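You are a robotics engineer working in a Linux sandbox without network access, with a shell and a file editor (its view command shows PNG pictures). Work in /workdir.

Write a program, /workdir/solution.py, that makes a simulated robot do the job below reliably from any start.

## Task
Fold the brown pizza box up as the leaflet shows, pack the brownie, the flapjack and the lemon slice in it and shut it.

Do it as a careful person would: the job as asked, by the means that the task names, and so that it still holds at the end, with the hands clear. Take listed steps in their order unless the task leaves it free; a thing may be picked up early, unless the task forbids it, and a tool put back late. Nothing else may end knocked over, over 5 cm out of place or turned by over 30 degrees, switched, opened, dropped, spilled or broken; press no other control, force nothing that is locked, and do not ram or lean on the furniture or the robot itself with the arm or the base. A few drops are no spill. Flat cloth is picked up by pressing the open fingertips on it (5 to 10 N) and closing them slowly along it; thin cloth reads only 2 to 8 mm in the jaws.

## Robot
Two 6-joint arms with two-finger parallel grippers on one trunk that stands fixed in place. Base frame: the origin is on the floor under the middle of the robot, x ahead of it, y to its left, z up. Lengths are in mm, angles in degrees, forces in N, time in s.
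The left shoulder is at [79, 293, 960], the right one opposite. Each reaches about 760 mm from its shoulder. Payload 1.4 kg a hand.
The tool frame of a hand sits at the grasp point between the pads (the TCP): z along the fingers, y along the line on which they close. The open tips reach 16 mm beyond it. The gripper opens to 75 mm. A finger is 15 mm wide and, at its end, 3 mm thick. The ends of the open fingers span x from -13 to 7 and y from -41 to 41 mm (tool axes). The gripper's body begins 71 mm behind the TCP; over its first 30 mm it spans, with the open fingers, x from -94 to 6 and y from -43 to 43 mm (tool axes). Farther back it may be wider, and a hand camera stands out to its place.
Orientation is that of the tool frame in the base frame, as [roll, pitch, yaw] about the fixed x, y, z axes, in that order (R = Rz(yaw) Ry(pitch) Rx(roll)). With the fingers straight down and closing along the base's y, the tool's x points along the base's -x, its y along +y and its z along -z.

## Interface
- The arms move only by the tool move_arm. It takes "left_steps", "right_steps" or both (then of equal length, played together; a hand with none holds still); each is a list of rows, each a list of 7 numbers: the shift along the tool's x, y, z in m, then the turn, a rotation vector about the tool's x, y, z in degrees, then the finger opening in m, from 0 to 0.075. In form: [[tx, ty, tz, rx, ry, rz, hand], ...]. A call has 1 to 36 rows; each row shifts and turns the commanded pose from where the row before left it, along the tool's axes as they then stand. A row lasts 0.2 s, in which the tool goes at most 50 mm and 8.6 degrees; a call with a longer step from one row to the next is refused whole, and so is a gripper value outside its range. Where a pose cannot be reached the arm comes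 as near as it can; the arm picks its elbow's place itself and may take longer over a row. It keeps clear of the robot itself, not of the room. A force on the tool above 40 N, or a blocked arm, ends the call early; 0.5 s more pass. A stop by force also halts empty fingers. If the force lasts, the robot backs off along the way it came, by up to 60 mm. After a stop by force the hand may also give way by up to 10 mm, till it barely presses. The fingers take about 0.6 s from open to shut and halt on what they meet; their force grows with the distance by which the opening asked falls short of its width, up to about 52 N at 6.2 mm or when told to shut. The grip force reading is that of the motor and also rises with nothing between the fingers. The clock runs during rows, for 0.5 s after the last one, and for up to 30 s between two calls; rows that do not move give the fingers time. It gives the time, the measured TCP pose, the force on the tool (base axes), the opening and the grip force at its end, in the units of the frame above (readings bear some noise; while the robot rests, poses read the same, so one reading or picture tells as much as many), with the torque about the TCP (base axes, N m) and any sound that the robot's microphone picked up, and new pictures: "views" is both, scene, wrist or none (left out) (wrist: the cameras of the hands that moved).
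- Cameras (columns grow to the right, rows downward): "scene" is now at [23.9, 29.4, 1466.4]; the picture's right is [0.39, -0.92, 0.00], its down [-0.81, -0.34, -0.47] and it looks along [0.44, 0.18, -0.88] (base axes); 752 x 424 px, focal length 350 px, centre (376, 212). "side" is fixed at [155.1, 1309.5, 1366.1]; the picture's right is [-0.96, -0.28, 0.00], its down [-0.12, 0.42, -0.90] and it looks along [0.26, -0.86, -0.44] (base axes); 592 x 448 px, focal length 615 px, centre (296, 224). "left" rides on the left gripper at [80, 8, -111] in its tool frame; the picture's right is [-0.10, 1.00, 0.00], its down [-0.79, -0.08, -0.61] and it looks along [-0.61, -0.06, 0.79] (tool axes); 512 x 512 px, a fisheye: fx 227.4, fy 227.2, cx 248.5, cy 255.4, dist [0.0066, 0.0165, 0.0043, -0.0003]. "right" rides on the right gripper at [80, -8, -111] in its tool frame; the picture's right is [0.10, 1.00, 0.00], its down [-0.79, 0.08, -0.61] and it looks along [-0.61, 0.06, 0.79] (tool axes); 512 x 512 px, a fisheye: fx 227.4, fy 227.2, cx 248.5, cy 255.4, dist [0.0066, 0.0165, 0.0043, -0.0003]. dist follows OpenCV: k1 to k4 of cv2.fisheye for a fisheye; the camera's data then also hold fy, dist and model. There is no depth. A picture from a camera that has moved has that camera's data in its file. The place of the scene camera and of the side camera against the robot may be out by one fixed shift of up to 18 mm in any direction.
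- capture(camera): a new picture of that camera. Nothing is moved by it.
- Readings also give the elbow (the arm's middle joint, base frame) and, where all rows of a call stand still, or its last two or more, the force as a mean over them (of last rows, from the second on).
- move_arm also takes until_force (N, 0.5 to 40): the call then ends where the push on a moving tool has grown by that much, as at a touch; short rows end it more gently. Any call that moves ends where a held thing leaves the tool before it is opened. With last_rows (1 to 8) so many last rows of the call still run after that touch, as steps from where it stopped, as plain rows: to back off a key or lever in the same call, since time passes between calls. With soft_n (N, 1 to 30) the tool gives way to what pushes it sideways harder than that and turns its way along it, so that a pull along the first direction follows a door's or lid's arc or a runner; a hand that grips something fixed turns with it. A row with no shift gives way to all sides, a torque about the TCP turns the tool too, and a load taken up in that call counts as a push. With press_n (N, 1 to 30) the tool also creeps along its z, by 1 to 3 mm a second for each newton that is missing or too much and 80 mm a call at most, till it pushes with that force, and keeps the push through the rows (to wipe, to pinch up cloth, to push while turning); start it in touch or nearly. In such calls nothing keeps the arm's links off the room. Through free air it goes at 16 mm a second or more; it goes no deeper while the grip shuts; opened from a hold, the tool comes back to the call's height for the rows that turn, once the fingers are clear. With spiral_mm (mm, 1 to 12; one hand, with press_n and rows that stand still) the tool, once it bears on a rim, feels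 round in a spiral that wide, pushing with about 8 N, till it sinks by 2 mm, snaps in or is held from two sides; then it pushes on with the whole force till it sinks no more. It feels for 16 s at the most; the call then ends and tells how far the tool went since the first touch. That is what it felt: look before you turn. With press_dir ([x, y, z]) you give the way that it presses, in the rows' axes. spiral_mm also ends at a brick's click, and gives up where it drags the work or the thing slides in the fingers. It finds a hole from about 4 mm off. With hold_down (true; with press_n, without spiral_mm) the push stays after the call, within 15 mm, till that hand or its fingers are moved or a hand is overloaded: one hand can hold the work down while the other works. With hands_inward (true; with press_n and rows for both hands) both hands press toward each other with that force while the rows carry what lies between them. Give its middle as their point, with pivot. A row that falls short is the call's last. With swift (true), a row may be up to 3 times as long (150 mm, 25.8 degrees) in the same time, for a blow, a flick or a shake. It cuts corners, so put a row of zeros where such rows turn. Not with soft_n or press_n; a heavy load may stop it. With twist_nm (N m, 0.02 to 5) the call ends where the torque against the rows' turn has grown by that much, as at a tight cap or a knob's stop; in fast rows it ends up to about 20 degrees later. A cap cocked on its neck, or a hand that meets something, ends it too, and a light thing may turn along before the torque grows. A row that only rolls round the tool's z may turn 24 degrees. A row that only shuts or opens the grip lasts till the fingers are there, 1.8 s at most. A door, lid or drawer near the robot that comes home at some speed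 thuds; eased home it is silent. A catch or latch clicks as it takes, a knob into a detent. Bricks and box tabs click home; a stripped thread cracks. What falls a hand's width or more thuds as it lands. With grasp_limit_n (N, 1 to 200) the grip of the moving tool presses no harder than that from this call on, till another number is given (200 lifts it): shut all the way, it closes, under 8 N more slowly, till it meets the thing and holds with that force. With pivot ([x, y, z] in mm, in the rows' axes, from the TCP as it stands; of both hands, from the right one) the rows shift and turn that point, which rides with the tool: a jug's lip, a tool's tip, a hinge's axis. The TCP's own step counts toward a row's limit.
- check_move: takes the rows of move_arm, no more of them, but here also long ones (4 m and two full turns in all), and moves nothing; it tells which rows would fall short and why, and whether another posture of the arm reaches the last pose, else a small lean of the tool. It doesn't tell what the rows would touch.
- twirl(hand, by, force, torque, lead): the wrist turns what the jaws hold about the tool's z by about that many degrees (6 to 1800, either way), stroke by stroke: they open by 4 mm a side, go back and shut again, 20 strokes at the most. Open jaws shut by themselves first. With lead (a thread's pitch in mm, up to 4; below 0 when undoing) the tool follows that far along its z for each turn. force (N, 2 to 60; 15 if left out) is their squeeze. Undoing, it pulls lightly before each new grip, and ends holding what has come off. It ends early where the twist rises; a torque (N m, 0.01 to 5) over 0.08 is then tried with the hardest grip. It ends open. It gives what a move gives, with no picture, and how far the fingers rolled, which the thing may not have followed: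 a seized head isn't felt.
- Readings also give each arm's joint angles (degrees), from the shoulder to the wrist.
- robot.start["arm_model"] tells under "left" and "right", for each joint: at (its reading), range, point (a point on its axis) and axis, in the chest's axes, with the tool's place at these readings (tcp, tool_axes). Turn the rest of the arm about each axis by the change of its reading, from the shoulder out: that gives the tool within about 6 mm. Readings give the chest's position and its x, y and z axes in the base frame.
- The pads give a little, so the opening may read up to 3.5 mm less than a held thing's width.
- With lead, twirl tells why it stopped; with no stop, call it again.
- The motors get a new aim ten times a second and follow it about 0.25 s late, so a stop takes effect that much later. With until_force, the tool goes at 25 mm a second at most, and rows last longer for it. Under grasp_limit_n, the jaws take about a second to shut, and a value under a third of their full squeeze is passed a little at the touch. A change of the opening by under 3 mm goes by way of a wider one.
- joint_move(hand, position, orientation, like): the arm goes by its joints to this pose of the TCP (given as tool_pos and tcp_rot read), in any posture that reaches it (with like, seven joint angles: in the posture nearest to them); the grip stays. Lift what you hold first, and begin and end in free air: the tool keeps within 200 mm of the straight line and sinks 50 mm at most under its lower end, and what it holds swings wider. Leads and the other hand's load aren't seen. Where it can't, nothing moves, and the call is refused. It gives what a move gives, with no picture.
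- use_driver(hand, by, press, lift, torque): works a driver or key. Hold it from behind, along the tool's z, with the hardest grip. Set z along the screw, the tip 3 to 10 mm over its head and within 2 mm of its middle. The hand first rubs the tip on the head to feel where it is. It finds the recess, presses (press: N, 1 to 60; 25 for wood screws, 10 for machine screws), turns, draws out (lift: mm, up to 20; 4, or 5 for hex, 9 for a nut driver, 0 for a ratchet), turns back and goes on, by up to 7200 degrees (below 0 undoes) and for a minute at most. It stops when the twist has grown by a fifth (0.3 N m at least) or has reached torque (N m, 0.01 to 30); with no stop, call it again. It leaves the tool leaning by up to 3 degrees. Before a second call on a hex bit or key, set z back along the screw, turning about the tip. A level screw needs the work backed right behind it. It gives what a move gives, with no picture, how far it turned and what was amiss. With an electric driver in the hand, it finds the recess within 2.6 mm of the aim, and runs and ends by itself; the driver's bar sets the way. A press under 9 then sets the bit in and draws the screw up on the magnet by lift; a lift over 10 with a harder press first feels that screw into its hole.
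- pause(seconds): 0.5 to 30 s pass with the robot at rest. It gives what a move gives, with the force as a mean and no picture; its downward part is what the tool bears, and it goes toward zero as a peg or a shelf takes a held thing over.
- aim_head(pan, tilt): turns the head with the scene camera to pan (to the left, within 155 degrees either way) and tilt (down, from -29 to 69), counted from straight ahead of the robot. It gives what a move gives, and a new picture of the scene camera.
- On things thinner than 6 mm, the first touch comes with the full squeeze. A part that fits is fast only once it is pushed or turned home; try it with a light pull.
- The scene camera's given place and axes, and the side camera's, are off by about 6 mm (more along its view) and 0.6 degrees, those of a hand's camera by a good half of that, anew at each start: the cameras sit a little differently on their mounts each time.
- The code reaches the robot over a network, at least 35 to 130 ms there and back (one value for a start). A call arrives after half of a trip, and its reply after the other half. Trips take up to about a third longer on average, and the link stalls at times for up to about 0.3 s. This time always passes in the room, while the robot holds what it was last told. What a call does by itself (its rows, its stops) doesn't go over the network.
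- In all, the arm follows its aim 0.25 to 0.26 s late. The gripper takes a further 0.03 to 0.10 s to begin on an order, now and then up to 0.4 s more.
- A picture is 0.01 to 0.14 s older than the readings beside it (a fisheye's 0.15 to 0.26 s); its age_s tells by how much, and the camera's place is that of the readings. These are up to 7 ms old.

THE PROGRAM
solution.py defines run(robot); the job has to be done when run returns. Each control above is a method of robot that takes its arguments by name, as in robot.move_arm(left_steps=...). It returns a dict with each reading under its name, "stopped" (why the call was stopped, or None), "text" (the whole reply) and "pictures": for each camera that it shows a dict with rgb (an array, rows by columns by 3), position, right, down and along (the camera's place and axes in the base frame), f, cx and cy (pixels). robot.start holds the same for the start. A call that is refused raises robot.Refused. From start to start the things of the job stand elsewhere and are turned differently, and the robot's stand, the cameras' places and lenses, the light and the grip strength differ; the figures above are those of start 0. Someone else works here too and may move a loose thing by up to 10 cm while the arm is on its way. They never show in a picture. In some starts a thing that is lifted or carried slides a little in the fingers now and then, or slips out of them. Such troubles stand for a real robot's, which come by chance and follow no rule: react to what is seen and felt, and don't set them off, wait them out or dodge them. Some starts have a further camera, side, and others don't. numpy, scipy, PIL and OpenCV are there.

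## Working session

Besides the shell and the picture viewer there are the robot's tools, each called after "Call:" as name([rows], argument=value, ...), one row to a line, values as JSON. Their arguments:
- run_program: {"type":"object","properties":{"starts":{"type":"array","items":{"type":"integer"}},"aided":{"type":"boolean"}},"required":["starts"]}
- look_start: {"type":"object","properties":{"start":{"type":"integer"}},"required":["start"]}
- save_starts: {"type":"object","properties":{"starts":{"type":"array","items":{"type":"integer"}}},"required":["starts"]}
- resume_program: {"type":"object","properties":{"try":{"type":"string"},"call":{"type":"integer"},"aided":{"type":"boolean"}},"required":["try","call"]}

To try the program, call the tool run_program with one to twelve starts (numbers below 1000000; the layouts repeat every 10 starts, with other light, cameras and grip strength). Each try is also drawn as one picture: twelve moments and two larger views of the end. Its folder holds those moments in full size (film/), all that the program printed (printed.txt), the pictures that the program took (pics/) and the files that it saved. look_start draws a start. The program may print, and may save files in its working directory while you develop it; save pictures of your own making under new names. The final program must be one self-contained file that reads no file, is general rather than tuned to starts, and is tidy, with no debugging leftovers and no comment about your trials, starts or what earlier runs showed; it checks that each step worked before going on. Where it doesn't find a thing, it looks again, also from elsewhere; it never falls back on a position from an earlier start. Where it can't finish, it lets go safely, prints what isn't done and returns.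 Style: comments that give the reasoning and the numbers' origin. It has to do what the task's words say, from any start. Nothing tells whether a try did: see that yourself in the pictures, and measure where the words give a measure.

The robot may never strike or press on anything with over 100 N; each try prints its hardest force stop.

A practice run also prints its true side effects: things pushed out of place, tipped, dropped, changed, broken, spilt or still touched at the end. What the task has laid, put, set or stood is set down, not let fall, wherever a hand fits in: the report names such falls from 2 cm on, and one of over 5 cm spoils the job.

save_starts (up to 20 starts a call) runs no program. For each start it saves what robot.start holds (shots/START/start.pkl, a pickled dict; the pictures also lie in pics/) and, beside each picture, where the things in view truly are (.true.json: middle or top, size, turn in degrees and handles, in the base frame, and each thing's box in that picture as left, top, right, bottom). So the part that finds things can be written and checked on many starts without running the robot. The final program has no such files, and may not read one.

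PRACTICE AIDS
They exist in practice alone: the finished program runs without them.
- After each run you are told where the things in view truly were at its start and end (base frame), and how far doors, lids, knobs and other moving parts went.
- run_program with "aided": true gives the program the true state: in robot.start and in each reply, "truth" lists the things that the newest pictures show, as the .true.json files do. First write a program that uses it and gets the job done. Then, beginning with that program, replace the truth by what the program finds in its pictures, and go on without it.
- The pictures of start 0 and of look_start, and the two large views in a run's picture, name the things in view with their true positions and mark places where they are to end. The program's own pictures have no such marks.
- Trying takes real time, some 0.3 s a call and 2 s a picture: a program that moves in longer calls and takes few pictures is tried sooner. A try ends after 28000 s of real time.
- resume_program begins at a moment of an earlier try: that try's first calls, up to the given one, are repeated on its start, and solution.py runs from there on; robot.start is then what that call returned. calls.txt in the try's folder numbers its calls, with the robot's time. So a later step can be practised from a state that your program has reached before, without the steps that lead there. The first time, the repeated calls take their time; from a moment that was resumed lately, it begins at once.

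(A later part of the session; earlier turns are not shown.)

```bash
cd /workdir; cat dev/f_fold.py
```

```text
# ---------------------------------------------------------------- folding the base

def fold_axes(box, name, lean, flip=1, pitch=0.0):
    """Jaws across a crease, fingers square to the parent panel, then leaning the way that it folds."""
    _, A, _, N = crease(box, name)
    return turn(A * lean) @ frame(-N, A * flip) @ turn((0, pitch, 0))


def lowest(R, gap=0.0):
    """How far the lowest corner of the fingers' ends lies below their middle."""
    return max(-(R @ vec(x, y, 0))[2] for x in (-6, 7) for y in (-gap / 2 - 3, gap / 2 + 3))


class Flap:
    """Poses of shut fingers at the free edge of a flap that swings up about a crease of the base."""

    def __init__(self, box, name, length, along, flip, pitch=0.0):
        self.box, self.name, self.length, self.flip, self.pitch = box, name, length, flip, pitch
        self.C, self.A, self.O, _ = crease(box, name, along)
        self.force = 245 / length
        self.under = min(length / 5.5, 25)

    def way(self, angle, tilt, under=0.0, off=0.0, z=0.0, inward=0.0, fold=0.0, down=0.0, **more):
        d = turn(self.A * angle) @ self.O
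        n = np.cross(self.A, d)
        p = self.C + self.length * d - FACE * n - under * (UP if angle < 90 else d) + (off + 3) * self.O + z * UP
        pitch = self.pitch * min((p[2] - TABLE) / 85, 1)
        return Way(p, fold_axes(self.box, self.name, tilt, self.flip, pitch), 0, push=fold * n - inward * d - down * UP, **more)


class Folder(Eyes):
    def least_lean(self, hand, points, roll=0.0, aside=0.0):
        """The least lean from the shoulder at which a hand gets to all the points with room to spare."""
        for lean in np.arange(0, 61, 2.0):
            if all(self.arms[hand].solve(p, hand_axes(hand, p, lean, aside, roll))[1] > 14 for p in points):
                return lean
        raise Failed('the %s hand cannot reach %s' % (hand, np.round(points[0])))

    def slide(self, goal, press=8.0):
        start = self.box.place
        goal = goal + np.clip(0.25 * (goal - start), (-5, -5, -5), (5, 5, 5))
        boxes = [Box(*place) for place in np.linspace(start, goal, int(self.box.distance(goal) / 8) + 2)]
        hover, come, drag, leave = {}, {}, {}, {}
        for hand, spot in (('left', (8, 128, FACE)), ('right', (-40, -170, FACE))):
            points = [b.at(*spot) for b in boxes]
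            lean = self.least_lean(hand, [p + 80 * UP for p in points])
            axes = [hand_axes(hand, p, lean) for p in points]
            points = [p + lowest(R) * UP for p, R in zip(points, axes)]
            hover[hand] = Way(points[0] + 80 * UP, axes[0], 0, free=True)
            come[hand] = [Way(points[0] + 8 * UP, axes[0], speed=20), Way(points[0], axes[0], speed=4), Way(points[0], axes[0], push=-press * UP)]
            drag[hand] = [Way(p, R, push=press * (0.45 * unit(p - o) - UP)) for p, o, R in zip(points[1:], points, axes[1:])]
            drag[hand].append(Way(points[-1], axes[-1], push=-press * UP))
            leave[hand] = [Way(points[-1], axes[-1]), Way(points[-1] + 90 * UP, axes[-1])]
        self.move(**hover, rest=2)
        self.confirm('left')
        self.move(**come)
        self.move(**drag, rest=2)
        self.box.place = goal
        for h in HANDS: where(self, h, 'slid')   #D
        self.move(**leave)
        self.park('right')

    def bring(self, *goal):
        self.insist('sliding the box', lambda: self.box.distance(goal) < 12, lambda: self.slide(vec(*goal)), self.look, 5)

    def hold(self, hand, spot, out, aside=0.0, roll=0.0, press=16.0, gap=0.0):
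        """Pins the blank to the table with the fingers' ends."""
        p = self.box.at(*spot, FACE)
        R = hand_axes(hand, p, out, aside, roll)
        p = p + lowest(R, gap) * UP
        self.move(**{hand: Way(p + 85 * UP, R, gap, free=True)}, rest=2)
        self.confirm(hand)
        self.move(**{hand: [Way(p + 8 * UP, R, speed=25), Way(p, R, speed=4), Way(p, R, push=-press * UP)]})
        self.pin = hand, p, R, press

    def brace(self, force):
        """The pinning hand's order for taking a sideways force as well."""
        hand, p, R, press = self.pin
        return {hand: Way(p, R, push=force - press * UP)}

    def unpin(self):
        hand, p, R, _ = self.pin
        self.move(**{hand: [Way(p, R), Way(p + 85 * UP, R)]})
        self.park(hand)

    def bears(self, hand, flap):
        """Whether the fingers still push on the flap: once they slip off, the arm catches up with its order."""
        arm = self.arms[hand]
        LOG('   bears', (links(hand, arm.q)[2] - links(hand, arm.told)[2]) @ flap.O)   #D
        return (links(hand, arm.q)[2] - links(hand, arm.told)[2]) @ flap.O > 8

    def back_off(self, hand, flap):
        p, R = self.arms[hand].pose()
        self.move(**{hand: [Way(p, R), Way(p + 25 * UP, R), flap.way(0, 0, off=12, z=p[2] - TABLE + 25)]}, **self.brace(0 * UP))

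    def lift_edge(self, hand, flap, end, until, rise, shove=9.5):
        """Runs the fingers' ends along the table into the edge of a flat flap, and draws the edge up by friction."""
        way = end.way
        self.move(**{hand: [way(0, 7, off=9, z=70, free=True), way(0, 7, off=9, z=8, speed=20)]})
        self.settle(hand, within=2)
        self.move(**{hand: [way(0, 7, off=8, speed=4), way(0, 7, off=8, down=3), way(0, 7, down=3, inward=1, speed=4)]}, rest=0)
        self.move(**{hand: way(0, 7, down=2.5, inward=shove)}, **self.brace(shove / 3 * flap.O))
        where(self, hand, 'engaged')   #D
        self.move(**{hand: [way(t, 7, z=min(t / 2, rise), inward=shove, fold=0.8 * end.force * min(t / 12, 0.9 + t / 180))
                            for t in np.linspace(0, until, 15)[1:]]})
        where(self, hand, 'lifted'); show(self, 'lifted', hand)   #D
        if self.bears(hand, flap):
            angle = np.degrees(np.arcsin(min((self.arms[hand].pose()[0] - end.C)[2] / end.length, 1)))
            self.move(**{hand: [way(angle, 7, fold=0.4 * end.force), way(angle / 2, 3, off=12)]}, **self.brace(0 * UP))
        else:
            self.back_off(hand, flap)

    def scoop(self, hand, flap, end, until, rise, lifted):
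        """Gets a flat flap up to about 55 degrees. Friction on its edge lifts `end`, the flap or its last
        part, far enough for a crease to take a set; then the fingers come again, behind the edge."""
        way, inward = flap.way, 2.5 + 0.85 * flap.force
        for attempt in range(4):
            if lifted and not attempt:
                self.move(**{hand: way(0, -5, off=10, z=70, free=True)})
            else:
                self.lift_edge(hand, flap, end, until, rise)
            self.move(**{hand: [way(0, -5, off=10, z=10, speed=15), way(0, -5, off=8, down=1, speed=5), way(0, -5, down=1, speed=6),
                                way(0, -5, down=1, inward=inward)]}, **self.brace(0.4 * inward * flap.O))
            where(self, hand, 'under'); show(self, '', hand)   #D
            self.move(**{hand: [way(t, -5, min(flap.under, t), inward=inward * np.interp(t, (20, 45), (1, 0.6)),
                                    fold=flap.force * np.clip((t - 9) / 15, 0, 1)) for t in range(6, 55, 4)]})
            where(self, hand, 'second'); show(self, 'second', hand)   #D
            if self.bears(hand, flap):
                return
            self.back_off(hand, flap)
        raise Failed('the %s would not come up' % flap.name)

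    def push_home(self, hand, toward, most):
        """Pushes harder until the tip has got as far as it was told to. The arm gives about 5 mm a newton."""
        arm = self.arms[hand]
        (p, R), push, more = arm.aim, arm.push[:3], 0
        for _ in range(4):
            short = -self.miss(hand) @ toward
            if short < 1.5 or more >= most:
                break
            more = min(more + 0.3 + 0.2 * short, most)
            self.move(**{hand: Way(p, R, push=push + more * toward)})

    def raise_side(self, name, hand, along, flip, pin):
        flap, first = Flap(self.box, name, 53.2, along, flip), self.box.angles[name]
        way = flap.way
        self.move(**{hand: way(0, 5, off=12, z=100, free=True)})
        self.hold(*pin)
        if first < 40:
            self.scoop(hand, flap, flap, 42, 4, first > 9)
        else:
            self.move(**{hand: [way(first, -5, 8, off=18, z=40), way(first, -5, 8, off=18, speed=15)]})
        self.move(**{hand: [way(t, -5, 8, inward=max(0, (75 - t) / 10), fold=4.6) for t in np.arange(max(first, 60), 125, 8)]})
        where(self, hand, 'over'); show(self, 'over', hand)   #D
        self.move(**{hand: [way(t, -5, 8, fold=4.6 + (t - 122) / 25) for t in range(130, 149, 6)]}, **self.brace(1.5 * flap.O))
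        self.push_home(hand, turn(flap.A * 238) @ flap.O, 4)
        where(self, hand, 'home'); show(self, 'home', hand)   #D
        self.call('pause', seconds=10)
        self.move(**{hand: [way(t, -5, 8, fold=(t - 80) / 20) for t in (135, 115, 95)] + [way(80, -5, 5, off=8), way(80, -2, off=8, z=50)]},
                  **self.brace(0 * UP))
        self.park(hand)
        self.unpin()
        # Its ears have been bent outward a little, against the table.
        self.box.angles.update({name: 87, 'front ear' + name[-1]: -8, 'back ear' + name[-1]: -8})

    def sides_place(self):
        """Turned so that each hand gets at one side; the near side's edge needs the table under it."""
        return max(417, self.edge + 95), 130, 38

    def fold_sides(self):
        for name, how in (('side-', ('right', -72, 1, ('left', (8, -72), 27, -27, -23))),
                          ('side+', ('left', 70, -1, ('right', (-2, 70), 28, -3, -95)))):
            def step():
                self.bring(*self.sides_place())
                self.raise_side(name, *how)
            self.insist('raising a side', lambda: self.box.angles[name] > 82, step, lambda: self.look(name))
            mark(self, name)   #D

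    def push_ear(self, hand, name, roll, until=143):
        C, A, O, N = crease(self.box, name)
        C = C + A * (TABLE + 20 - C[2]) / A[2]
        R = hand_axes(hand, C, self.least_lean(hand, [C + 50 * turn(A * t) @ O + 40 * UP for t in (-30, 30, 90, 145)], roll), 0, roll)
        outer = -np.sign(R[:, 1] @ N)
        corners = [R @ vec(7, outer * y, -h) for h in (0, 28) for y in (15, 18 + 0.27 * h)]

        def way(angle, force=0.0, z=0.0, **more):
            d = turn(A * angle) @ O
            n = np.cross(A, d)
            r = np.interp(angle, (30, 90), (48, 43))
            return Way(C + r * d - (max(n @ c for c in corners) + FACE) * n - (d @ corners[0]) * d + z * UP, R, 30, push=force * n, **more)
        first = self.box.angles[name] - 16
        self.move(**{hand: [way(first, z=50, free=True), way(first, z=40)]})
        self.settle(hand, within=2)
        self.move(**{hand: [way(first, speed=15)] + [way(t, np.clip((t - first - 12) / 8, 0, 1.8)) for t in np.linspace(first + 10, until, 19)]})
        where(self, hand, name); show(self, '', hand)   #D
        self.call('pause', seconds=8)
        self.move(**{hand: [way(until - 25, 1), way(95), way(65), way(65, z=55)]})

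    def stand_corner(self, hand, name, roll):
        """Folding an ear pushes its side outward; a push on their corner stands it up again."""
        C, A, O, N = crease(self.box, name)
        inward = unit(N * (1, 1, 0))
        p = C + A * (TABLE + 20 - C[2]) / A[2] + 20 * UP - 6 * O - 7 * inward
        R = hand_axes(hand, p, self.least_lean(hand, [p - 18 * inward + 40 * UP], roll), 0, roll)
        self.move(**{hand: [Way(p - 18 * inward + 35 * UP, R, 0, free=True), Way(p - 18 * inward, R, speed=20), Way(p, R, speed=8),
                            Way(p + 5 * inward, R, push=3.5 * inward)]}, rest=4)
        where(self, hand, 'nudge'); show(self, '', hand)   #D
        self.move(**{hand: [Way(p - 15 * inward, R), Way(p - 15 * inward + 40 * UP, R)]})

    def fold_ears(self):
        for end, hand, rolls, pin in (('back ear', 'left', (-75, -100), ('right', (0, -82), 27)),
                                      ('front ear', 'right', (90, 100), ('left', (0, 75), 20))):
            def amiss():
                return [(s, roll) for s, roll in zip('+-', rolls) if self.box.angles[end + s] < 75 or self.box.angles['side' + s] < 83]

            def step():
                self.bring(*EARS_PLACE)
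                self.hold(*pin, press=19, gap=70)
                for s, roll in amiss():
                    if self.box.angles[end + s] < 75:
                        self.push_ear(hand, end + s, roll)
                    self.stand_corner(hand, end + s, roll)
                self.park(hand)
                self.unpin()
            self.insist('folding the ears in', lambda: not amiss(), step, lambda: self.look(end + '+', end + '-'))
            mark(self, end)   #D

    def clicks(self):
        return self.heard.count('click')

    def curl(self):
        return self.box.angles['top'] + self.box.angles['inner']

    def raise_front(self):
        """Stands the front wall against the ears, by the far edge of the strip that hangs on it."""
        box, flap = self.box, Flap(self.box, 'front', 111, -12, 1, -15)
        first, last = 60, 90
        if box.angles['front'] + self.curl() < 40:
            self.scoop('right', flap, Flap(box, 'inner', 51.1, -12, 1), 50, 9, box.angles['front'] + self.curl() > 15)
        else:      # it has sprung back from an earlier go, and stands in an arch
            edge = box.point('inner', -12, -207.6)[0] - flap.C
            flap = Flap(box, 'front', np.linalg.norm(edge), -12, 1, -15)
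            first = np.degrees(np.arctan2(edge[2], edge @ flap.O))
            last = first + 90 - box.angles['front']
            self.move(right=[flap.way(first, -5, 15, off=28, z=50, free=True), flap.way(first, -5, 15, off=28, speed=15)])
        self.move(right=[flap.way(t, -5, 22, inward=max(0, (80 - t) / 10), fold=2.0) for t in np.linspace(first, last, 7)])
        where(self, 'right', 'up'); show(self, 'up', 'right'); mark(self, 'G')   #D

    def roll_over(self):
        """One finger's back leads the inner wall over; the jaws open so that the other stays outside the front wall."""
        (C, A, O, _), arm = crease(self.box, 'front', -12), self.arms['right']

        def way(t):
            d, n = turn(A * t) @ UP, turn(A * t) @ -O
            # The finger starts low on the 51 mm strip, as the soft arm may run ahead and off its edge.
            lead = C + WALL * UP + 6.9 * turn(A * t / 2) @ UP + np.interp(t, (30, 75), (29, 37)) * d - FACE * n
            tilt = np.interp(t, (0, 60, 90, 120, 160), (-5, -25, -25, -14, 0))
            inward = turn(A * tilt) @ -O
            lead = lead - np.interp(t, (70, 110), (3, 0)) * inward
            gap = max(((C - lead) @ O + FACE) / cosd(tilt) + np.interp(t, (10, 45, 88, 115), (0, 15, 15, 0)), 0)
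            push = np.interp(t, (0, 15, 70), (2, 4.4, 5.2)) * (max(cosd(t), 0.1) * -O - 1.15 * sind(t) * UP)
            return Way(lead - gap / 2 * inward, fold_axes(self.box, 'front', tilt, 1, np.interp(t, (60, 150), (-15, -7.5))), gap, push=push)
        for part in np.array_split(np.arange(7.5, 151, 7.5), 5):
            if part[-1] > self.curl():
                self.move(right=[way(t) for t in part if t > self.curl()])
                if part[-1] > 80:
                    self.push_home('right', -UP, 8)
                fingers(self, 'right', part[-1]); show(self, '', 'right')   #D
                if part[-1] == 60 and self.miss('right') @ O > 11:
                    raise Failed('the finger slipped off the inner wall')
            if part[-1] == 90:
                self.unpin()
        # The tabs have to ride over the floor, and that takes the whole grip at the inner wall's very edge.
        # With 32 mm between them the fingers get down there before the tabs touch.
        for _ in range(3):
            p, R = arm.pose()[0], way(180).R
            p = vec(*(p - (32 - arm.opening) / 2 * O)[:2], TABLE + CARD + 1)
            self.move(right=Way(p, R, 32, speed=4, push=-7 * UP), rest=2)
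            self.push_home('right', -UP, 8)
            fingers(self, 'right', 'low'); show(self, '', 'right')   #D
            self.move(right=[Way(p, R, push=-UP), Way(p + 6 * O, R, 18, speed=2), Way(p + 10 * O, R, 0)], rest=7)
            fingers(self, 'right', 'squeezed'); show(self, '', 'right'); mark(self, 'H')   #D
            if arm.opening < 11:
                break
        if not 6 < arm.opening < 11:
            raise Failed('the inner wall did not close on the ears')
        self.box.angles.update({'front': 90, 'top': 80, 'inner': 100}, **{n: 90 for n in CREASES if 'side' in n or 'ear' in n})

    def lock_roll(self):
        """Begins with the roll in the jaws, which tells exactly where it is. The shut fingers are then
        set across its top and bear down till both tabs have clicked into their slots."""
        arm, Y = self.arms['right'], self.box.R[:, 1]
        p, R = arm.pose()
        top, across = vec(*p[:2], TABLE + 58) + Y, frame(-UP, -Y) @ turn((12, 0, 0))
        self.move(right=Way(p, R, 45), rest=3)
        self.move(right=[Way(top + 45 * UP, R), Way(top + 45 * UP, across, 0), Way(top + 8 * UP, across)])
        self.settle('right', within=1)
        if arm.opening > 1:
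            raise Failed('the inner wall has sprung up again')
        self.move(right=[Way(top, across, speed=3), Way(top, across, push=-4 * UP)])
        fingers(self, 'right', 'on top')   #D
        top = arm.pose()[0]
        for force in (12, 19, 25):
            self.move(right=Way(top, across, push=-force * UP), rest=6)
            fingers(self, 'right', force)   #D
            if self.clicks() > 1:
                break
        self.move(right=[Way(top, across), Way(top + 45 * UP, across)])
        self.park('right')

    def wall_way(self, z, **more):
        """The right hand's pose over the rolled wall."""
        return Way(self.box.at(-10, -93.2, z), self.box.R @ frame(-UP, (-1, 0, 0)) @ turn((0, -18, 0)), **more)

    def grip_wall(self, z):
        self.move(right=self.wall_way(110, gap=45, free=True), rest=2)
        self.box = self.confirm('right')
        self.move(right=self.wall_way(66))
        self.settle('right', within=2)
        self.move(right=self.wall_way(z, speed=15))
        self.settle('right', within=1.5)
        self.move(right=self.wall_way(z, gap=0), rest=4)
        fingers(self, 'right', 'wall')   #D
        if not 5 < self.arms['right'].opening < 12:
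            raise Failed('the fingers did not get the front wall')

    def fold_front(self):
        def step():
            if self.curl() > 165:
                self.grip_wall(8)
            else:
                self.bring(*EARS_PLACE)
                self.hold('left', (0, 50), 10, gap=70)
                self.raise_front()
                self.roll_over()
            self.lock_roll()
        self.insist('locking the front wall', lambda: self.clicks() > 1 and self.curl() > 165, step,
                    lambda: self.look() if self.clicks() > 1 else self.look('front', hand='right'), 5)


EARS_PLACE = (415, 112, 2)
```

```bash
cd /workdir; cat dev/g_lid.py
```

```text
# ---------------------------------------------------------------- the lid

class Lidder(Folder):
    holding = False

    def take_wall(self, z=18.5):
        if not self.holding:
            self.grip_wall(z)
            self.holding = True

    def leave_wall(self):
        p, R = self.arms['right'].aim
        self.move(right=Way(p, R, 35), rest=3)
        self.move(right=Way(p + 70 * UP, R))
        self.holding = False

    def withdraw(self):
        if self.holding and self.box.rock:
            self.carry(*self.box.place)
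        self.holding = False
        super().withdraw()

    def carried(self, place, rock, **more):
        """The right hand's pose once it has taken the box to a place."""
        (p, R), box = self.arms['right'].aim, self.box.moved(place).rocked(rock)
        return Way(box.at(*self.box.local(p)), box.R @ self.box.R.T @ R, **more)

    def carry(self, *place, rock=0.0):
        """Slides the box by its front wall, and rocks it forward to bring the lid higher."""
        box = self.box
        n = int(max(box.distance(place) / 12, abs(rock - box.rock) / 2)) + 2
        self.move(right=[self.carried(x[:3], x[3]) for x in np.linspace((*box.place, box.rock), (*place, rock), n)[1:]])
        self.box = box.moved(place).rocked(rock)

    def high_way(self, x, y):
        """The left hand above the half-raised lid."""
        p = vec(x, y, 1030)
        return Way(p, hand_axes('left', p, 32), 75, free=True)

    def look_at_lid(self, *unsure):
        """Sees the lid from the side, with the left hand's camera."""
        for x, y in ((330, 290), (350, 340), (330, 230)):
            self.move(left=self.high_way(x, y), rest=2)
            box = self.fit_box([self.hand_view('left')], unsure)
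            if box:
                self.box = box
                versus(self, 'lid')   #D
                return
        raise Failed('the lid is not where it was')

    def raise_lid(self):
        box = self.box

        def way(back, lid, off=0.0, **more):
            edge, P = box.moved(back=back, lid=lid).point('flap', 0, 378.8, -FACE)
            tilt = np.clip(back + lid - 85, -45, -5)
            R = fold_axes(box, 'back', tilt, -1, -20)
            down = turn(box.R[:, 0] * tilt) @ -UP
            return Way(edge + 25 * (down if back + lid < 80 else -P[:, 1]) + (off + 6) * np.cross(box.R[:, 0], down), R, 0, **more)
        back, lid = max(box.angles['back'], 6), box.angles['lid']
        first, out = way(back, lid, speed=15), box.R[:, 1]
        level, rocked = (self.carried(box.place, rock, speed=5) for rock in (0, 7 if back < 8 else 0))
        self.move(left=[Way(first.p + 50 * out + 80 * UP, first.R, 0, free=True), Way(first.p + 50 * out, first.R)], right=rocked)
        self.move(left=first)
        self.move(left=[way(t, max(t / 6, lid)) for t in np.linspace(back, 90, 18)[1:]] + [way(90, t) for t in (20, 25)], right=level)
        where(self, 'left', 'lid up'); show(self, '', 'left')   #D
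        self.call('pause', seconds=10)
        last = way(35, 8, 15)
        self.move(left=[way(t, t / 5) for t in range(80, 39, -10)] + [last, Way(last.p + 70 * UP, last.R)])

    def slope(self):
        return self.box.angles['back'] + self.box.angles['lid']

    def raise_back(self):
        def step():
            self.park('left')
            self.take_wall()
            self.carry(420, 95, 8)
            self.raise_lid()
            self.box.angles.update(back=36, lid=8)
        self.insist('raising the back wall', lambda: self.slope() > 36, step, lambda: self.look_at_lid('back'))
        mark(self, 'J')   #D

    def bend(self, way, come, first, until, rests):
        """Pinches a flap of the lid, turns it well past its place and holds it there till the crease has set."""
        self.move(left=[way(t, 48, 60, free=t == come[0]) for t in come])
        self.settle('left', within=2)
        self.move(left=way(first))
        self.move(left=way(first, gap=0), rest=4)
        fingers(self, 'left', 'pinched'); show(self, '', 'left')   #D
        if self.arms['left'].opening < 0.6:
            self.move(left=[way(first, gap=40), way(first, 48)])
            return False
        self.move(left=[way(t, twist=0.25) for t in np.linspace(first, until, 17)[1:]])
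        fingers(self, 'left', 'over'); show(self, '', 'left')   #D
        self.call('pause', seconds=8)
        self.move(left=[way(t) for t in np.linspace(until, rests, 8)[1:]])
        self.move(left=way(rests, gap=38), rest=3)
        self.move(left=way(rests, 50))
        return True

    def fold_wing(self, name, slope, come):
        self.take_wall()
        self.carry(440, 30, 45, rock=np.clip(slope - self.slope(), 0, 18))
        self.look_at_lid()
        box, first = self.box, self.box.angles[name]

        def way(t, out=0.0, gap=None, twist=0.0, **more):
            C, A, O, _ = crease(box, name, 55)
            along = box.point('lid', 0, 0)[1][:, 1]
            d = turn(A * t) @ O
            R = frame(-along * cosd(22) - d * sind(22), -d)
            return Way(C + 33 * d - out * R[:, 2], R, gap, twist=twist * A, **more)
        if self.bend(way, [t for t in come if t > first] + [first], first, 153, 90):
            box.angles[name] = 89

    def fold_flap(self):
        self.take_wall()
        self.carry(435, 95, -12, rock=np.clip(47 - self.slope(), 0, 10))
        self.look_at_lid()
        box, first = self.box, self.box.angles['flap'] + 10

        def way(t, out=0.0, gap=None, twist=0.0, **more):
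            C, A, O, _ = crease(box.moved(back=box.angles['back'] - np.interp(t, (50, 110), (0, 10))), 'flap', -20)
            d = turn(A * t) @ O
            return Way(C + (16 + out) * d, frame(-d, -A) @ turn((0, -30, 0)), gap, twist=twist * A, **more)
        if self.bend(way, [first], first, 130, 70):
            box.angles['flap'] = 68

    def fold_lid_edges(self):
        for name, least, step in (('wing+', 75, lambda: self.fold_wing('wing+', 47, ())),
                                  ('wing-', 75, lambda: self.fold_wing('wing-', 58, (75, 50, 25))), ('flap', 50, self.fold_flap)):
            self.insist('folding the lid\'s ' + name[:4], lambda: self.box.angles[name] > least, step, lambda: self.look_at_lid(name))
            mark(self, name)   #D

    def behind_lid(self, back, lid, off=0.0, force=0.0, **more):
        """The left fingers on the lid's outer face."""
        box = self.box
        p, P = box.moved(back=back, lid=lid).point('lid', 0, 149.5 + np.interp(back + lid, (95, 125), (158, 95)),
                                                   -FACE - np.interp(back + lid, (50, 85), (9, 2)) - off)
        tilt = np.interp(back + lid, (40, 90, 160), (-45, -38, -45))
        return Way(p, fold_axes(box, 'back', tilt, -1, -15), 0, push=force * P[:, 2], **more)

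    def stop_way(self, tilt, z, gap, off=0.0):
        box = self.box
        R = fold_axes(box, 'back', tilt, -1, -18)
        return Way(box.at(-10, -98 - off, z) + gap / 2 * turn(box.R[:, 0] * tilt) @ box.R[:, 1], R, gap)

    def lower_lid(self):
        box, behind, stop = self.box, self.behind_lid, self.stop_way
        back, lid = box.angles['back'], box.angles['lid']
        first = behind(back, lid, 25)
        self.move(left=[Way(first.p + 35 * box.R[:, 1] + 45 * UP, first.R, 0, free=True), first])
        self.move(left=[behind(t, lid + (t - back) / 6, force=min((t - back) / 10, 1.7)) for t in np.linspace(back, 90, 10)])
        where(self, 'left', 'up'); show(self, '', 'left')   #D
        # The right hand turns out of the lid's way about its outer finger, which stays as a stop.
        self.holding = False
        self.move(right=[stop(0, 27, 30), stop(5, 42, 36), stop(25, 44, 36), stop(48, 44, 36)])
        self.move(left=[behind(90, t, force=2.0) for t in np.linspace(lid + 15, 55, 6)])
        where(self, 'left', 'half'); show(self, '', 'right'); mark(self, 'N')   #D

    def tuck(self):
        box, stop = self.box, self.stop_way
        X, Y = box.R[:, 0], box.R[:, 1]
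        right = self.arms['right']

        def astride(lid, flap, **more):
            """The right fingers astride the lid's front edge: one on the lid, one on the flap."""
            now = box.moved(back=90, lid=lid, flap=flap)
            upper = now.point('lid', 0, 333 - 30, -FACE - 1)[0]
            lower = now.point('flap', 0, 333 + 34, -FACE - 1)[0]
            return Way((upper + lower) / 2, frame(-np.cross(X, upper - lower), -X) @ turn((0, -22, 0)),
                       np.linalg.norm(upper - lower), **more)
        self.move(right=[stop(48, 48, 36, 20), stop(45, 70, 50, 70)])
        self.move(left=self.behind_lid(90, 60, force=2.2))
        flap = box.angles['flap']
        w = astride(63, flap)
        self.move(right=[Way(w.p - 45 * w.R[:, 2] - 40 * Y, w.R, w.gap), Way(w.p - 30 * w.R[:, 2], w.R)])
        self.settle('right', within=2)
        self.hand_view('right')   #D
        self.move(right=astride(63, flap, speed=8, push=-1.2 * UP))
        fingers(self, 'right', 'astride'); show(self, '', 'right')   #D
        p, R = self.arms['left'].aim
        fence, F = box.at(0, 96.6 + FACE + 7, 25), fold_axes(box, 'back', -5, -1, -10)
        self.move(left=[Way(p + 30 * UP, R), Way(fence + 30 * Y + 70 * UP, F), Way(fence + 20 * Y, F), Way(fence, F, speed=6, push=-Y)])
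        where(self, 'left', 'fence'); show(self, '', 'right'); mark(self, 'O')   #D
        fence, push, brace = self.arms['left'].pose()[0], -1.2 * UP, -Y
        steps = [(63, t) for t in np.linspace(flap, 118, 7)[1:]] + [(63, 118), (67, 118), (71, 116), (75, 113), (78, 110), (80, 108)]
        for lid, t in steps:
            self.move(right=astride(lid, t, push=push, speed=6), left=Way(fence, F, push=brace - (push @ Y) * Y))
            LOG('   ', lid, round(t), 'push', push @ box.R, 'miss', self.miss('right') @ box.R, 'L', self.miss('left') @ box.R); show(self, '', 'right')   #D
            push = push - 0.7 * right.force_for(self.miss('right'))
            push = push * min(1, 13 / np.linalg.norm(push))
            brace = brace - 0.5 * self.arms['left'].force_for(self.miss('left'))
        fingers(self, 'right', 'in'); mark(self, 'P')   #D
        # The lower finger steps back; the upper one pushes the lid home.
        w = astride(81, 108)
        tip = w.p + w.gap / 2 * w.R[:, 1] * np.sign(w.R[:, 1] @ Y)
        R = fold_axes(box, 'back', 15, -1, -20)
        off = 28 * R[:, 1] * np.sign(R[:, 1] @ Y)
        self.move(right=Way(tip - off, R, 56, push=-3 * UP, speed=6), left=Way(fence, F, push=-2 * Y))
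        fingers(self, 'right', 'free'); show(self, '', 'right')   #D
        tip[2] = TABLE + 56
        self.move(right=[Way(tip - off, R, push=-4 * UP, speed=6), Way(tip - off, R, push=-8 * UP)])
        fingers(self, 'right', 'home'); show(self, '', 'right')   #D
        self.call('pause', seconds=10)
        self.move(left=[Way(fence + 15 * Y, F), Way(fence + 25 * Y + 100 * UP, F)])
        self.move(right=[Way(tip - off, R), Way(tip - off + 100 * UP, R, speed=10)])
        box.angles.update(back=90, lid=90, flap=90)

    def shut(self):
        def step():
            self.take_wall(27)
            self.carry(max(420, self.edge + 105), 90, 5)
            self.look_at_lid()
            self.lower_lid()
            self.tuck()
            self.park(*HANDS)
        self.insist('shutting the lid', lambda: self.slope() > 172, step, lambda: self.look_at_lid('back'), 1)
```

```bash
cd /workdir; cat dev/c_see.py
```

```text
# ---------------------------------------------------------------- seeing

# Colours as the logs of red over blue ("warmth") and of red over green: light and shade leave these as they are.
COLOURS = {'grey': (0, 0), 'card': (0.42, 0.16), 'brownie': (0.42, 0.28), 'flapjack': (0.93, 0.32), 'lemon slice': (1.04, 0.13)}
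CAKES = ('brownie', 'flapjack', 'lemon slice')
WARM = 0.22      # half way from grey to card


class View:
    """A picture with its camera's place p and axes R (columns: right, down, along)."""

    def __init__(self, picture):
        self.lens = {k: v for k, v in picture.items() if k in ('f', 'fy', 'cx', 'cy', 'dist')}
        self.lens['cx'] -= 0.5       # the arrays count from a pixel's middle, the lens from its corner
        self.lens['cy'] -= 0.9
        self.p = vec(*picture['position'])
        self.R = Rotation.from_matrix(np.c_[picture['right'], picture['down'], picture['along']]).as_matrix()
        self.rgb = gaussian_filter(np.asarray(picture['rgb'], np.float32), (0.6, 0.6, 0))
        # Most bright things in view (table, wall, leaflet) are grey, which tells the exposure and the colour cast.
        logs = np.log(self.rgb + 4)
        logs -= np.median(logs[logs[..., 2] > np.percentile(logs[..., 2], 85)], 0)
        self.blue, self.hue = logs[..., 2], logs[..., :1] - logs[..., :0:-1]
        self.warmth = self.hue[..., 0]
        dark = (self.blue < -0.8) & (self.warmth < 0.15)      # the hands, and what is in their way
        self.robot = cv2.dilate(cv2.morphologyEx(dark.astype(np.float32), cv2.MORPH_OPEN, np.ones((3, 3))), np.ones((5, 5)))

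    def coloured(self, name):
        """Where the picture has a thing's colour."""
        hue = gaussian_filter(self.hue, (0.8, 0.8, 0))
        off = {n: np.linalg.norm((hue - c) * (1, 2), axis=2) for n, c in COLOURS.items()}
        return np.float32((off[name] == np.min(list(off.values()), 0)) & (off[name] < 0.3))

    def pixels(self, P):
        x, y, z = np.moveaxis((P - self.p) @ self.R, -1, 0)
        L = self.lens
        if 'dist' in L:
            r = np.hypot(x, y) + 1e-9
            t = np.arctan2(r, z)
            s = t * np.polyval([*L['dist'][::-1], 1], t * t) / r
        else:
            s = 1 / np.maximum(z, 1e-3)
        return np.stack([L['cx'] + L['f'] * x * s, L['cy'] + L.get('fy', L['f']) * y * s], -1)

    def ray(self, u, v):
        L = self.lens
        x, y = (u - L['cx']) / L['f'], (v - L['cy']) / L.get('fy', L['f'])
        if 'dist' not in L:
            return self.R @ unit((x, y, 1))
        t = r = np.hypot(x, y) + 1e-9
        for _ in range(12):
            t = r / np.polyval([*L['dist'][::-1], 1], t * t)
        return self.R @ vec(np.sin(t) * x / r, np.sin(t) * y / r, np.cos(t))

    def shows(self, uv):
        h, w = self.warmth.shape
        ok = (uv[..., 0] > 4) & (uv[..., 0] < w - 5) & (uv[..., 1] > 4) & (uv[..., 1] < h - 5)
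        if 'dist' in self.lens:
            ok &= np.hypot(uv[..., 0] - self.lens['cx'], uv[..., 1] - self.lens['cy']) < 248
        return ok


def sample(image, uv):
    return map_coordinates(image, [uv[..., 1], uv[..., 0]], order=1, mode='nearest')


def rims(thing, sides, pick):
    """Outline points in the room, each on the given side of its face's thickness."""
    R, t = thing.poses()
    face = thing.faces.face[pick]
    return np.einsum('nij,nj->ni', R[face], thing.faces.at[pick] + sides[:, None] * UP) + t[face]


class Outline:
    """Where a camera should see a thing's faces end in front of something else."""

    def __init__(self, thing, view, only=None):
        faces = thing.faces
        R, t = thing.poses()
        pick = np.nonzero(np.isin(faces.face, range(len(R)) if only is None else only))[0]
        P, N = rims(thing, np.zeros(len(pick)), pick), R[faces.face[pick], :, 2]
        O = np.einsum('nij,nj->ni', R[faces.face[pick]], faces.out[pick])
        w = np.cross(P - view.p, np.cross(N, O))
        w *= (np.where(np.sum(w * O, 1) < 0, -1, 1) / (np.linalg.norm(w, axis=1) + 1e-9))[:, None]
        sides = faces.half * np.sign(np.sum(w * N, 1))
        P = P + sides[:, None] * N
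        # A ray just outside the outline has to pass every face, or meet it well behind.
        rays = P + 1.5 * w - view.p
        behind = np.full(len(P), np.inf)
        for Rk, tk, hull in zip(R, t, faces.hulls):
            eye, d = (view.p - tk) @ Rk, rays @ Rk
            far = -eye[2] / np.where(abs(d[:, 2]) < 1e-9, 1e-9, d[:, 2])
            inside = ((eye[:2] + far[:, None] * d[:, :2]) @ hull[:, :2].T + hull[:, 2] < 0.5).all(1)
            behind = np.where(inside & (far > 0), np.minimum(behind, (far - 1) * np.linalg.norm(rays, axis=1)), behind)
        uv = view.pixels(P)
        keep = (behind > 12) & view.shows(uv)
        self.view, self.pick, self.sides, self.uv = view, pick[keep], sides[keep], uv[keep]
        self.clear = np.isinf(behind[keep])
        along = view.pixels(P[keep] + np.cross(N, O)[keep]) - self.uv
        self.m = np.c_[along[:, 1], -along[:, 0]] / (np.linalg.norm(along, axis=1)[:, None] + 1e-9)
        self.m *= np.where(np.sum(self.m * (view.pixels((P + w)[keep]) - self.uv), 1) < 0, -1, 1)[:, None]

    def steps(self, reach):
        """The best step across the outline within so many pixels: its place, its height, and whether
        the thing shows there at all. Card and cakes are darker in blue than the table, and a cut
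        edge is darker than the card behind it."""
        view, s = self.view, np.arange(-reach - 3.5, reach + 3.51, 0.5)
        X = self.uv[:, None] + s[None, :, None] * self.m[:, None]
        along = self.m[:, None, ::-1] * (1.5, -1.5)
        blue = sum(sample(view.blue, X + k * along) for k in (-1, 0, 1)) / 3
        warm = sample(view.warmth, X)
        inner, outer = warm[:, :-12], warm[:, 12:]
        score = (blue[:, 8:-4] - blue[:, 4:-8]) * (inner > WARM) * np.where(self.clear[:, None], inner - outer > 0.15, outer > WARM)
        k, rows = (np.minimum(score, 0.25 + 0.3 * score) * (1 - 0.3 * (s[6:-6] / (reach + 1)) ** 2)).argmax(1), np.arange(len(X))
        k = k.clip(1, score.shape[1] - 2)
        a, b, c = score[rows, k - 1], score[rows, k], score[rows, k + 1]
        d = s[6:-6][k] + np.clip(0.25 * (a - c) / np.minimum(a - 2 * b + c, -1e-6), -0.5, 0.5)
        hidden = sample(view.robot, self.uv) > 0.3
        return self.uv + d[:, None] * self.m, np.where(hidden, 0, b), ~hidden


def agreement(thing, views, only=None, reach=1.0):
    """Of the outline's points that show, how many have an edge under them, and how many there are."""
    found = [Outline(thing, view, only).steps(reach) for view in views]
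    return sum(np.clip(height / 0.16, 0, 1).sum() for _, height, _ in found), sum(shown.sum() for _, _, shown in found)


def refine(thing, views, spread, reaches=(6, 3, 1.5), only=None):
    """Fits a thing's place and some of its angles to the edges in the pictures. `spread` tells by how
    much each of them may be off: 'place' (x, y, yaw), or a crease."""
    names = [n for n in spread if n != 'place']
    start = np.r_[thing.place, [thing.angles[n] for n in names]]
    size = np.r_[spread['place'], [spread[n] for n in names]]

    def posed(x):
        return thing.moved(x[:3], **dict(zip(names, x[3:])))
    x = start
    for reach in reaches:
        marks = []
        for view in views:
            line = Outline(posed(x), view, only)
            found, height, _ = line.steps(reach)
            ok = height > 0.1
            marks.append((view, line.sides[ok], line.pick[ok], found[ok], line.m[ok] * np.where(line.clear[ok], 1, 0.5)[:, None]))

        def misfit(x):
            now = posed(x)
            return np.concatenate([np.sum((view.pixels(rims(now, sides, pick)) - found) * m, 1)
                                   for view, sides, pick, found, m in marks] + [(x - start) / size])
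        x = least_squares(misfit, x, loss='cauchy', f_scale=max(0.5, reach / 4), x_scale=size, max_nfev=25).x
    return posed(x)


def scan(box, views, name):
    """Tries a crease at all angles, the front and the back wall together with the creases that hang on
    them. The likeliest few are fitted, and that is kept whose edges are then best seen."""
    # Unless the inner wall is right in, the front wall springs back by 40 degrees or more.
    tries = {'front': [dict(front=a, top=b / 2, inner=b / 2) for a in range(0, 51, 5) for b in range(0, 121, 10)]
             + [dict(front=90, top=80, inner=100)],
             'back': [dict(back=a, lid=b) for a in range(0, 96, 6) for b in range(0, 97, 4)]
             }.get(name, [{name: a} for a in range(0, 125, 3)])

    def merit(box, reach=1.5):
        hits, count = agreement(box, views, family(name), reach)
        return hits - 0.45 * count
    boxes = [box.moved(**angles) for angles in tries]
    if len(tries[0]) > 1:
        spread = {'place': (3, 3, 2), **dict.fromkeys(tries[0], 5.0)}
        boxes = [refine(b, views, spread, (4, 2)) for b in sorted(boxes, key=lambda b: merit(b, 4))[-5:]]
    return max(boxes, key=merit)


CELL = 3.0      # mm a pixel in pictures of the table from straight above


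def from_above(view, low, high):
    """Points of a patch of the table, where they lie in the picture, and whether they show."""
    x, y = np.meshgrid(np.arange(low[0], high[0], CELL), np.arange(low[1], high[1], CELL))
    P = np.stack([x, y, np.full_like(x, TABLE)], -1)
    uv = view.pixels(P)
    return P, uv, view.shows(uv) & ((P - view.p) @ view.R[:, 2] > 0)


def shadow(thing, view, low, shape, grow=0.0):
    """The part of a patch of the table that a thing hides from a camera."""
    mask = np.zeros(shape, np.uint8)
    for P in thing.corners():
        d = P - view.p
        d[:, 2] = np.minimum(d[:, 2], -30)
        flat = view.p[:2] + d[:, :2] * ((TABLE - view.p[2]) / d[:, 2:])
        cv2.fillPoly(mask, [np.round((flat - low) / CELL * 16).astype(np.int32)], 1, shift=4)
    return cv2.distanceTransform(1 - mask, cv2.DIST_L2, 3) * CELL <= grow


def search(thing, view, within, turns, others=()):
    """Slides the thing's shape over the table, at each of the turns. Returns the best place and a score
    of 1 at most: how much of a 12 mm rim inside its outline is dark or brown, and outside it is not,
    times the share of its middle that has its colour."""
    size = 12 * CELL + max(np.linalg.norm(P[:, :2] - thing.place[:2], axis=1).max() + 1.5 * (P[:, 2].max() - TABLE) for P in thing.corners())
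    low = thing.place[:2] - size
    P, uv, shown = from_above(view, low - within, low + 2 * size + within)
    solid = np.float32((view.warmth > WARM) | (view.blue < -0.55))
    if thing.name == 'card':      # cakes count as part of the box, since they may lie in it
        own = np.float32(view.warmth > WARM)
    else:                         # and card counts as ground for a cake
        own = view.coloured(thing.name)
        solid *= 1 - cv2.morphologyEx(view.coloured('card'), cv2.MORPH_OPEN, np.ones((5, 5)))
    shown &= sample(view.robot * (1 - cv2.dilate(own, np.ones((9, 9)))), uv) < 0.5
    for other in others:
        shown &= ~shadow(other, view, low - within, shown.shape, 6)
    solid, own = (2 * sample(solid, uv) - 1) * shown, np.where(shown, sample(own, uv), 0.3)

    def mean(image, weight):
        return cv2.matchTemplate(np.float32(image), np.float32(weight / abs(weight).sum()), cv2.TM_CCORR)
    best = (-np.inf, None)
    for spin in turns:
        mask = shadow(thing.moved(thing.place + (0, 0, spin)), view, low, (int(2 * size / CELL),) * 2).astype(np.uint8)
        inside, outside = (cv2.distanceTransform(m, cv2.DIST_L2, 3) * CELL for m in (mask, 1 - mask))
        score = mean(solid, np.where(mask, inside < 13, -1.0 * (outside < 13))) * np.minimum(1.4 * mean(own, 1.0 * (inside > 9)), 1)
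        row, column = np.unravel_index(score.argmax(), score.shape)
        if score.max() > best[0]:
            best = score.max(), thing.moved(thing.place + (*(vec(column, row) * CELL - within), spin))
    return best[1], best[0]


def table_edges(view):
    """The x of the table's near edge and the y of its right end: long straight steps from grey up to white."""
    P, uv, shown = from_above(view, (170, -650), (700, 500))
    blue = sample(view.blue, uv)
    grey = shown & (sample(view.warmth, uv) < WARM)

    def edge(blue, grey):
        step = np.clip(blue[:, 4:] - blue[:, :-4], 0, 0.3) * (grey[:, 4:] & grey[:, :-4] & (blue[:, 4:] > -0.35))
        return gaussian_filter(step.sum(0), 1).argmax() + 2
    near = edge(blue, grey)
    return P[0, near, 0], P[edge(blue[:200, near:].T, grey[:200, near:].T), 0, 1]


def fit_camera(view, box, shift, spin, reaches):
    """Moves a camera, which may be out by so many mm and degrees, until the flat blank's outline falls
    on its picture. Returns the fit's information matrix, or None where the outline is not there."""
    prior = np.repeat((shift, spin), 3) / 0.3      # against a scatter of 0.3 pixels
    start, x = (view.p, view.R), np.zeros(6)

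    def place(x):
        view.p, view.R = start[0] + x[:3], turn(x[3:]) @ start[1]
    for reach in reaches:
        line = Outline(box, view)
        found, height, _ = line.steps(reach)
        ok = height > 0.15
        P = rims(box, line.sides[ok], line.pick[ok])

        def misfit(x):
            place(x)
            return np.r_[np.sum((view.pixels(P) - found[ok]) * line.m[ok], 1), x / prior]
        fit = least_squares(misfit, x, loss='cauchy', f_scale=max(0.5, reach / 6))
        x = fit.x
        place(x)
    if np.sum(abs(fit.fun[:-6]) < 0.7) < max(70, 0.65 * ok.sum()):
        place(np.zeros(6))
        return None
    return fit.jac.T @ fit.jac


def tip_offset(view, p, R, gap):
    """How far the fingers' ends lie from where the camera's data put them (tool axes).
    Each finger's end is the topmost point of a dark shape; it is the corner at x = 7."""
    rays = []
    half = gap / 2 + 1.5
    for s in (-1, 1):
        guess = view.pixels(p + R @ vec(7, s * half, 16))
        u, v = np.meshgrid(np.arange(-14, 14, 0.25), np.arange(-14, 14, 0.25))
        grey = sample(view.rgb[..., 0], np.stack([u + guess[0], v + guess[1]], -1))
        dark, light = np.percentile(grey, 3), np.median(grey[:40])
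        shape = grey < (dark + light) / 2
        count, label = cv2.connectedComponents(shape.astype(np.uint8))
        if light < 1.7 * dark or not shape[-1].any():
            return None
        shape = label == np.bincount(label[-1][shape[-1]]).argmax()
        top = np.nonzero(shape.any(1))[0][0]
        if top < 4 or top > 96:
            return None
        rays.append(view.ray(guess[0] + u[top:top + 4][shape[top:top + 4]].mean(), guess[1] + v[top, 0]))
    far = np.linalg.lstsq(np.c_[-rays[0], rays[1]], 2 * half * R[:, 1], rcond=None)[0]
    return R.T @ (view.p + (far[0] * rays[0] + far[1] * rays[1]) / 2 - p) - vec(7, 0, 16)


# How far an arm's faults may be expected to go: joint zeros, base, camera (degrees and mm).
FAULT_SIZE = vec(1.5, 1.5, 1.5, 2.5, 2, 2.5, 6, 6, 6, 1, 1, 1, 4, 4, 4, 1, 1, 2)


def calibrate(arms, places, sightings):
    """Fits both arms' faults, and the places where the blank has lain, to the hand cameras' views of it."""
    def misfit(x):
        boxes, out = [Box(*place) for place in x[36:].reshape(-1, 3)], []
        for hand, q, way, (lens_p, lens_R), k, (p_in_box, R_in_box), weight in sightings:
            p, R = arms[hand].mount(q, way, x[:18] if hand == 'left' else x[18:36])
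            out.append(weight @ np.r_[p + R @ lens_p - boxes[k].at(*p_in_box), turn_of(R @ lens_R @ (boxes[k].R @ R_in_box).T)])
        return np.r_[np.ravel(out), x[:36] / np.tile(FAULT_SIZE, 2), (x[36:] - np.ravel(places)) / 30]

    fit = least_squares(misfit, np.r_[arms['left'].fault, arms['right'].fault, np.ravel(places)], loss='soft_l1', f_scale=2, ftol=1e-4)
    arms['left'].fault, arms['right'].fault = fit.x[:18], fit.x[18:36]
    LOG('resid', fit.fun[:6 * len(sightings)].reshape(-1, 6).std(0))   #D
    return list(fit.x[36:].reshape(-1, 3))
```

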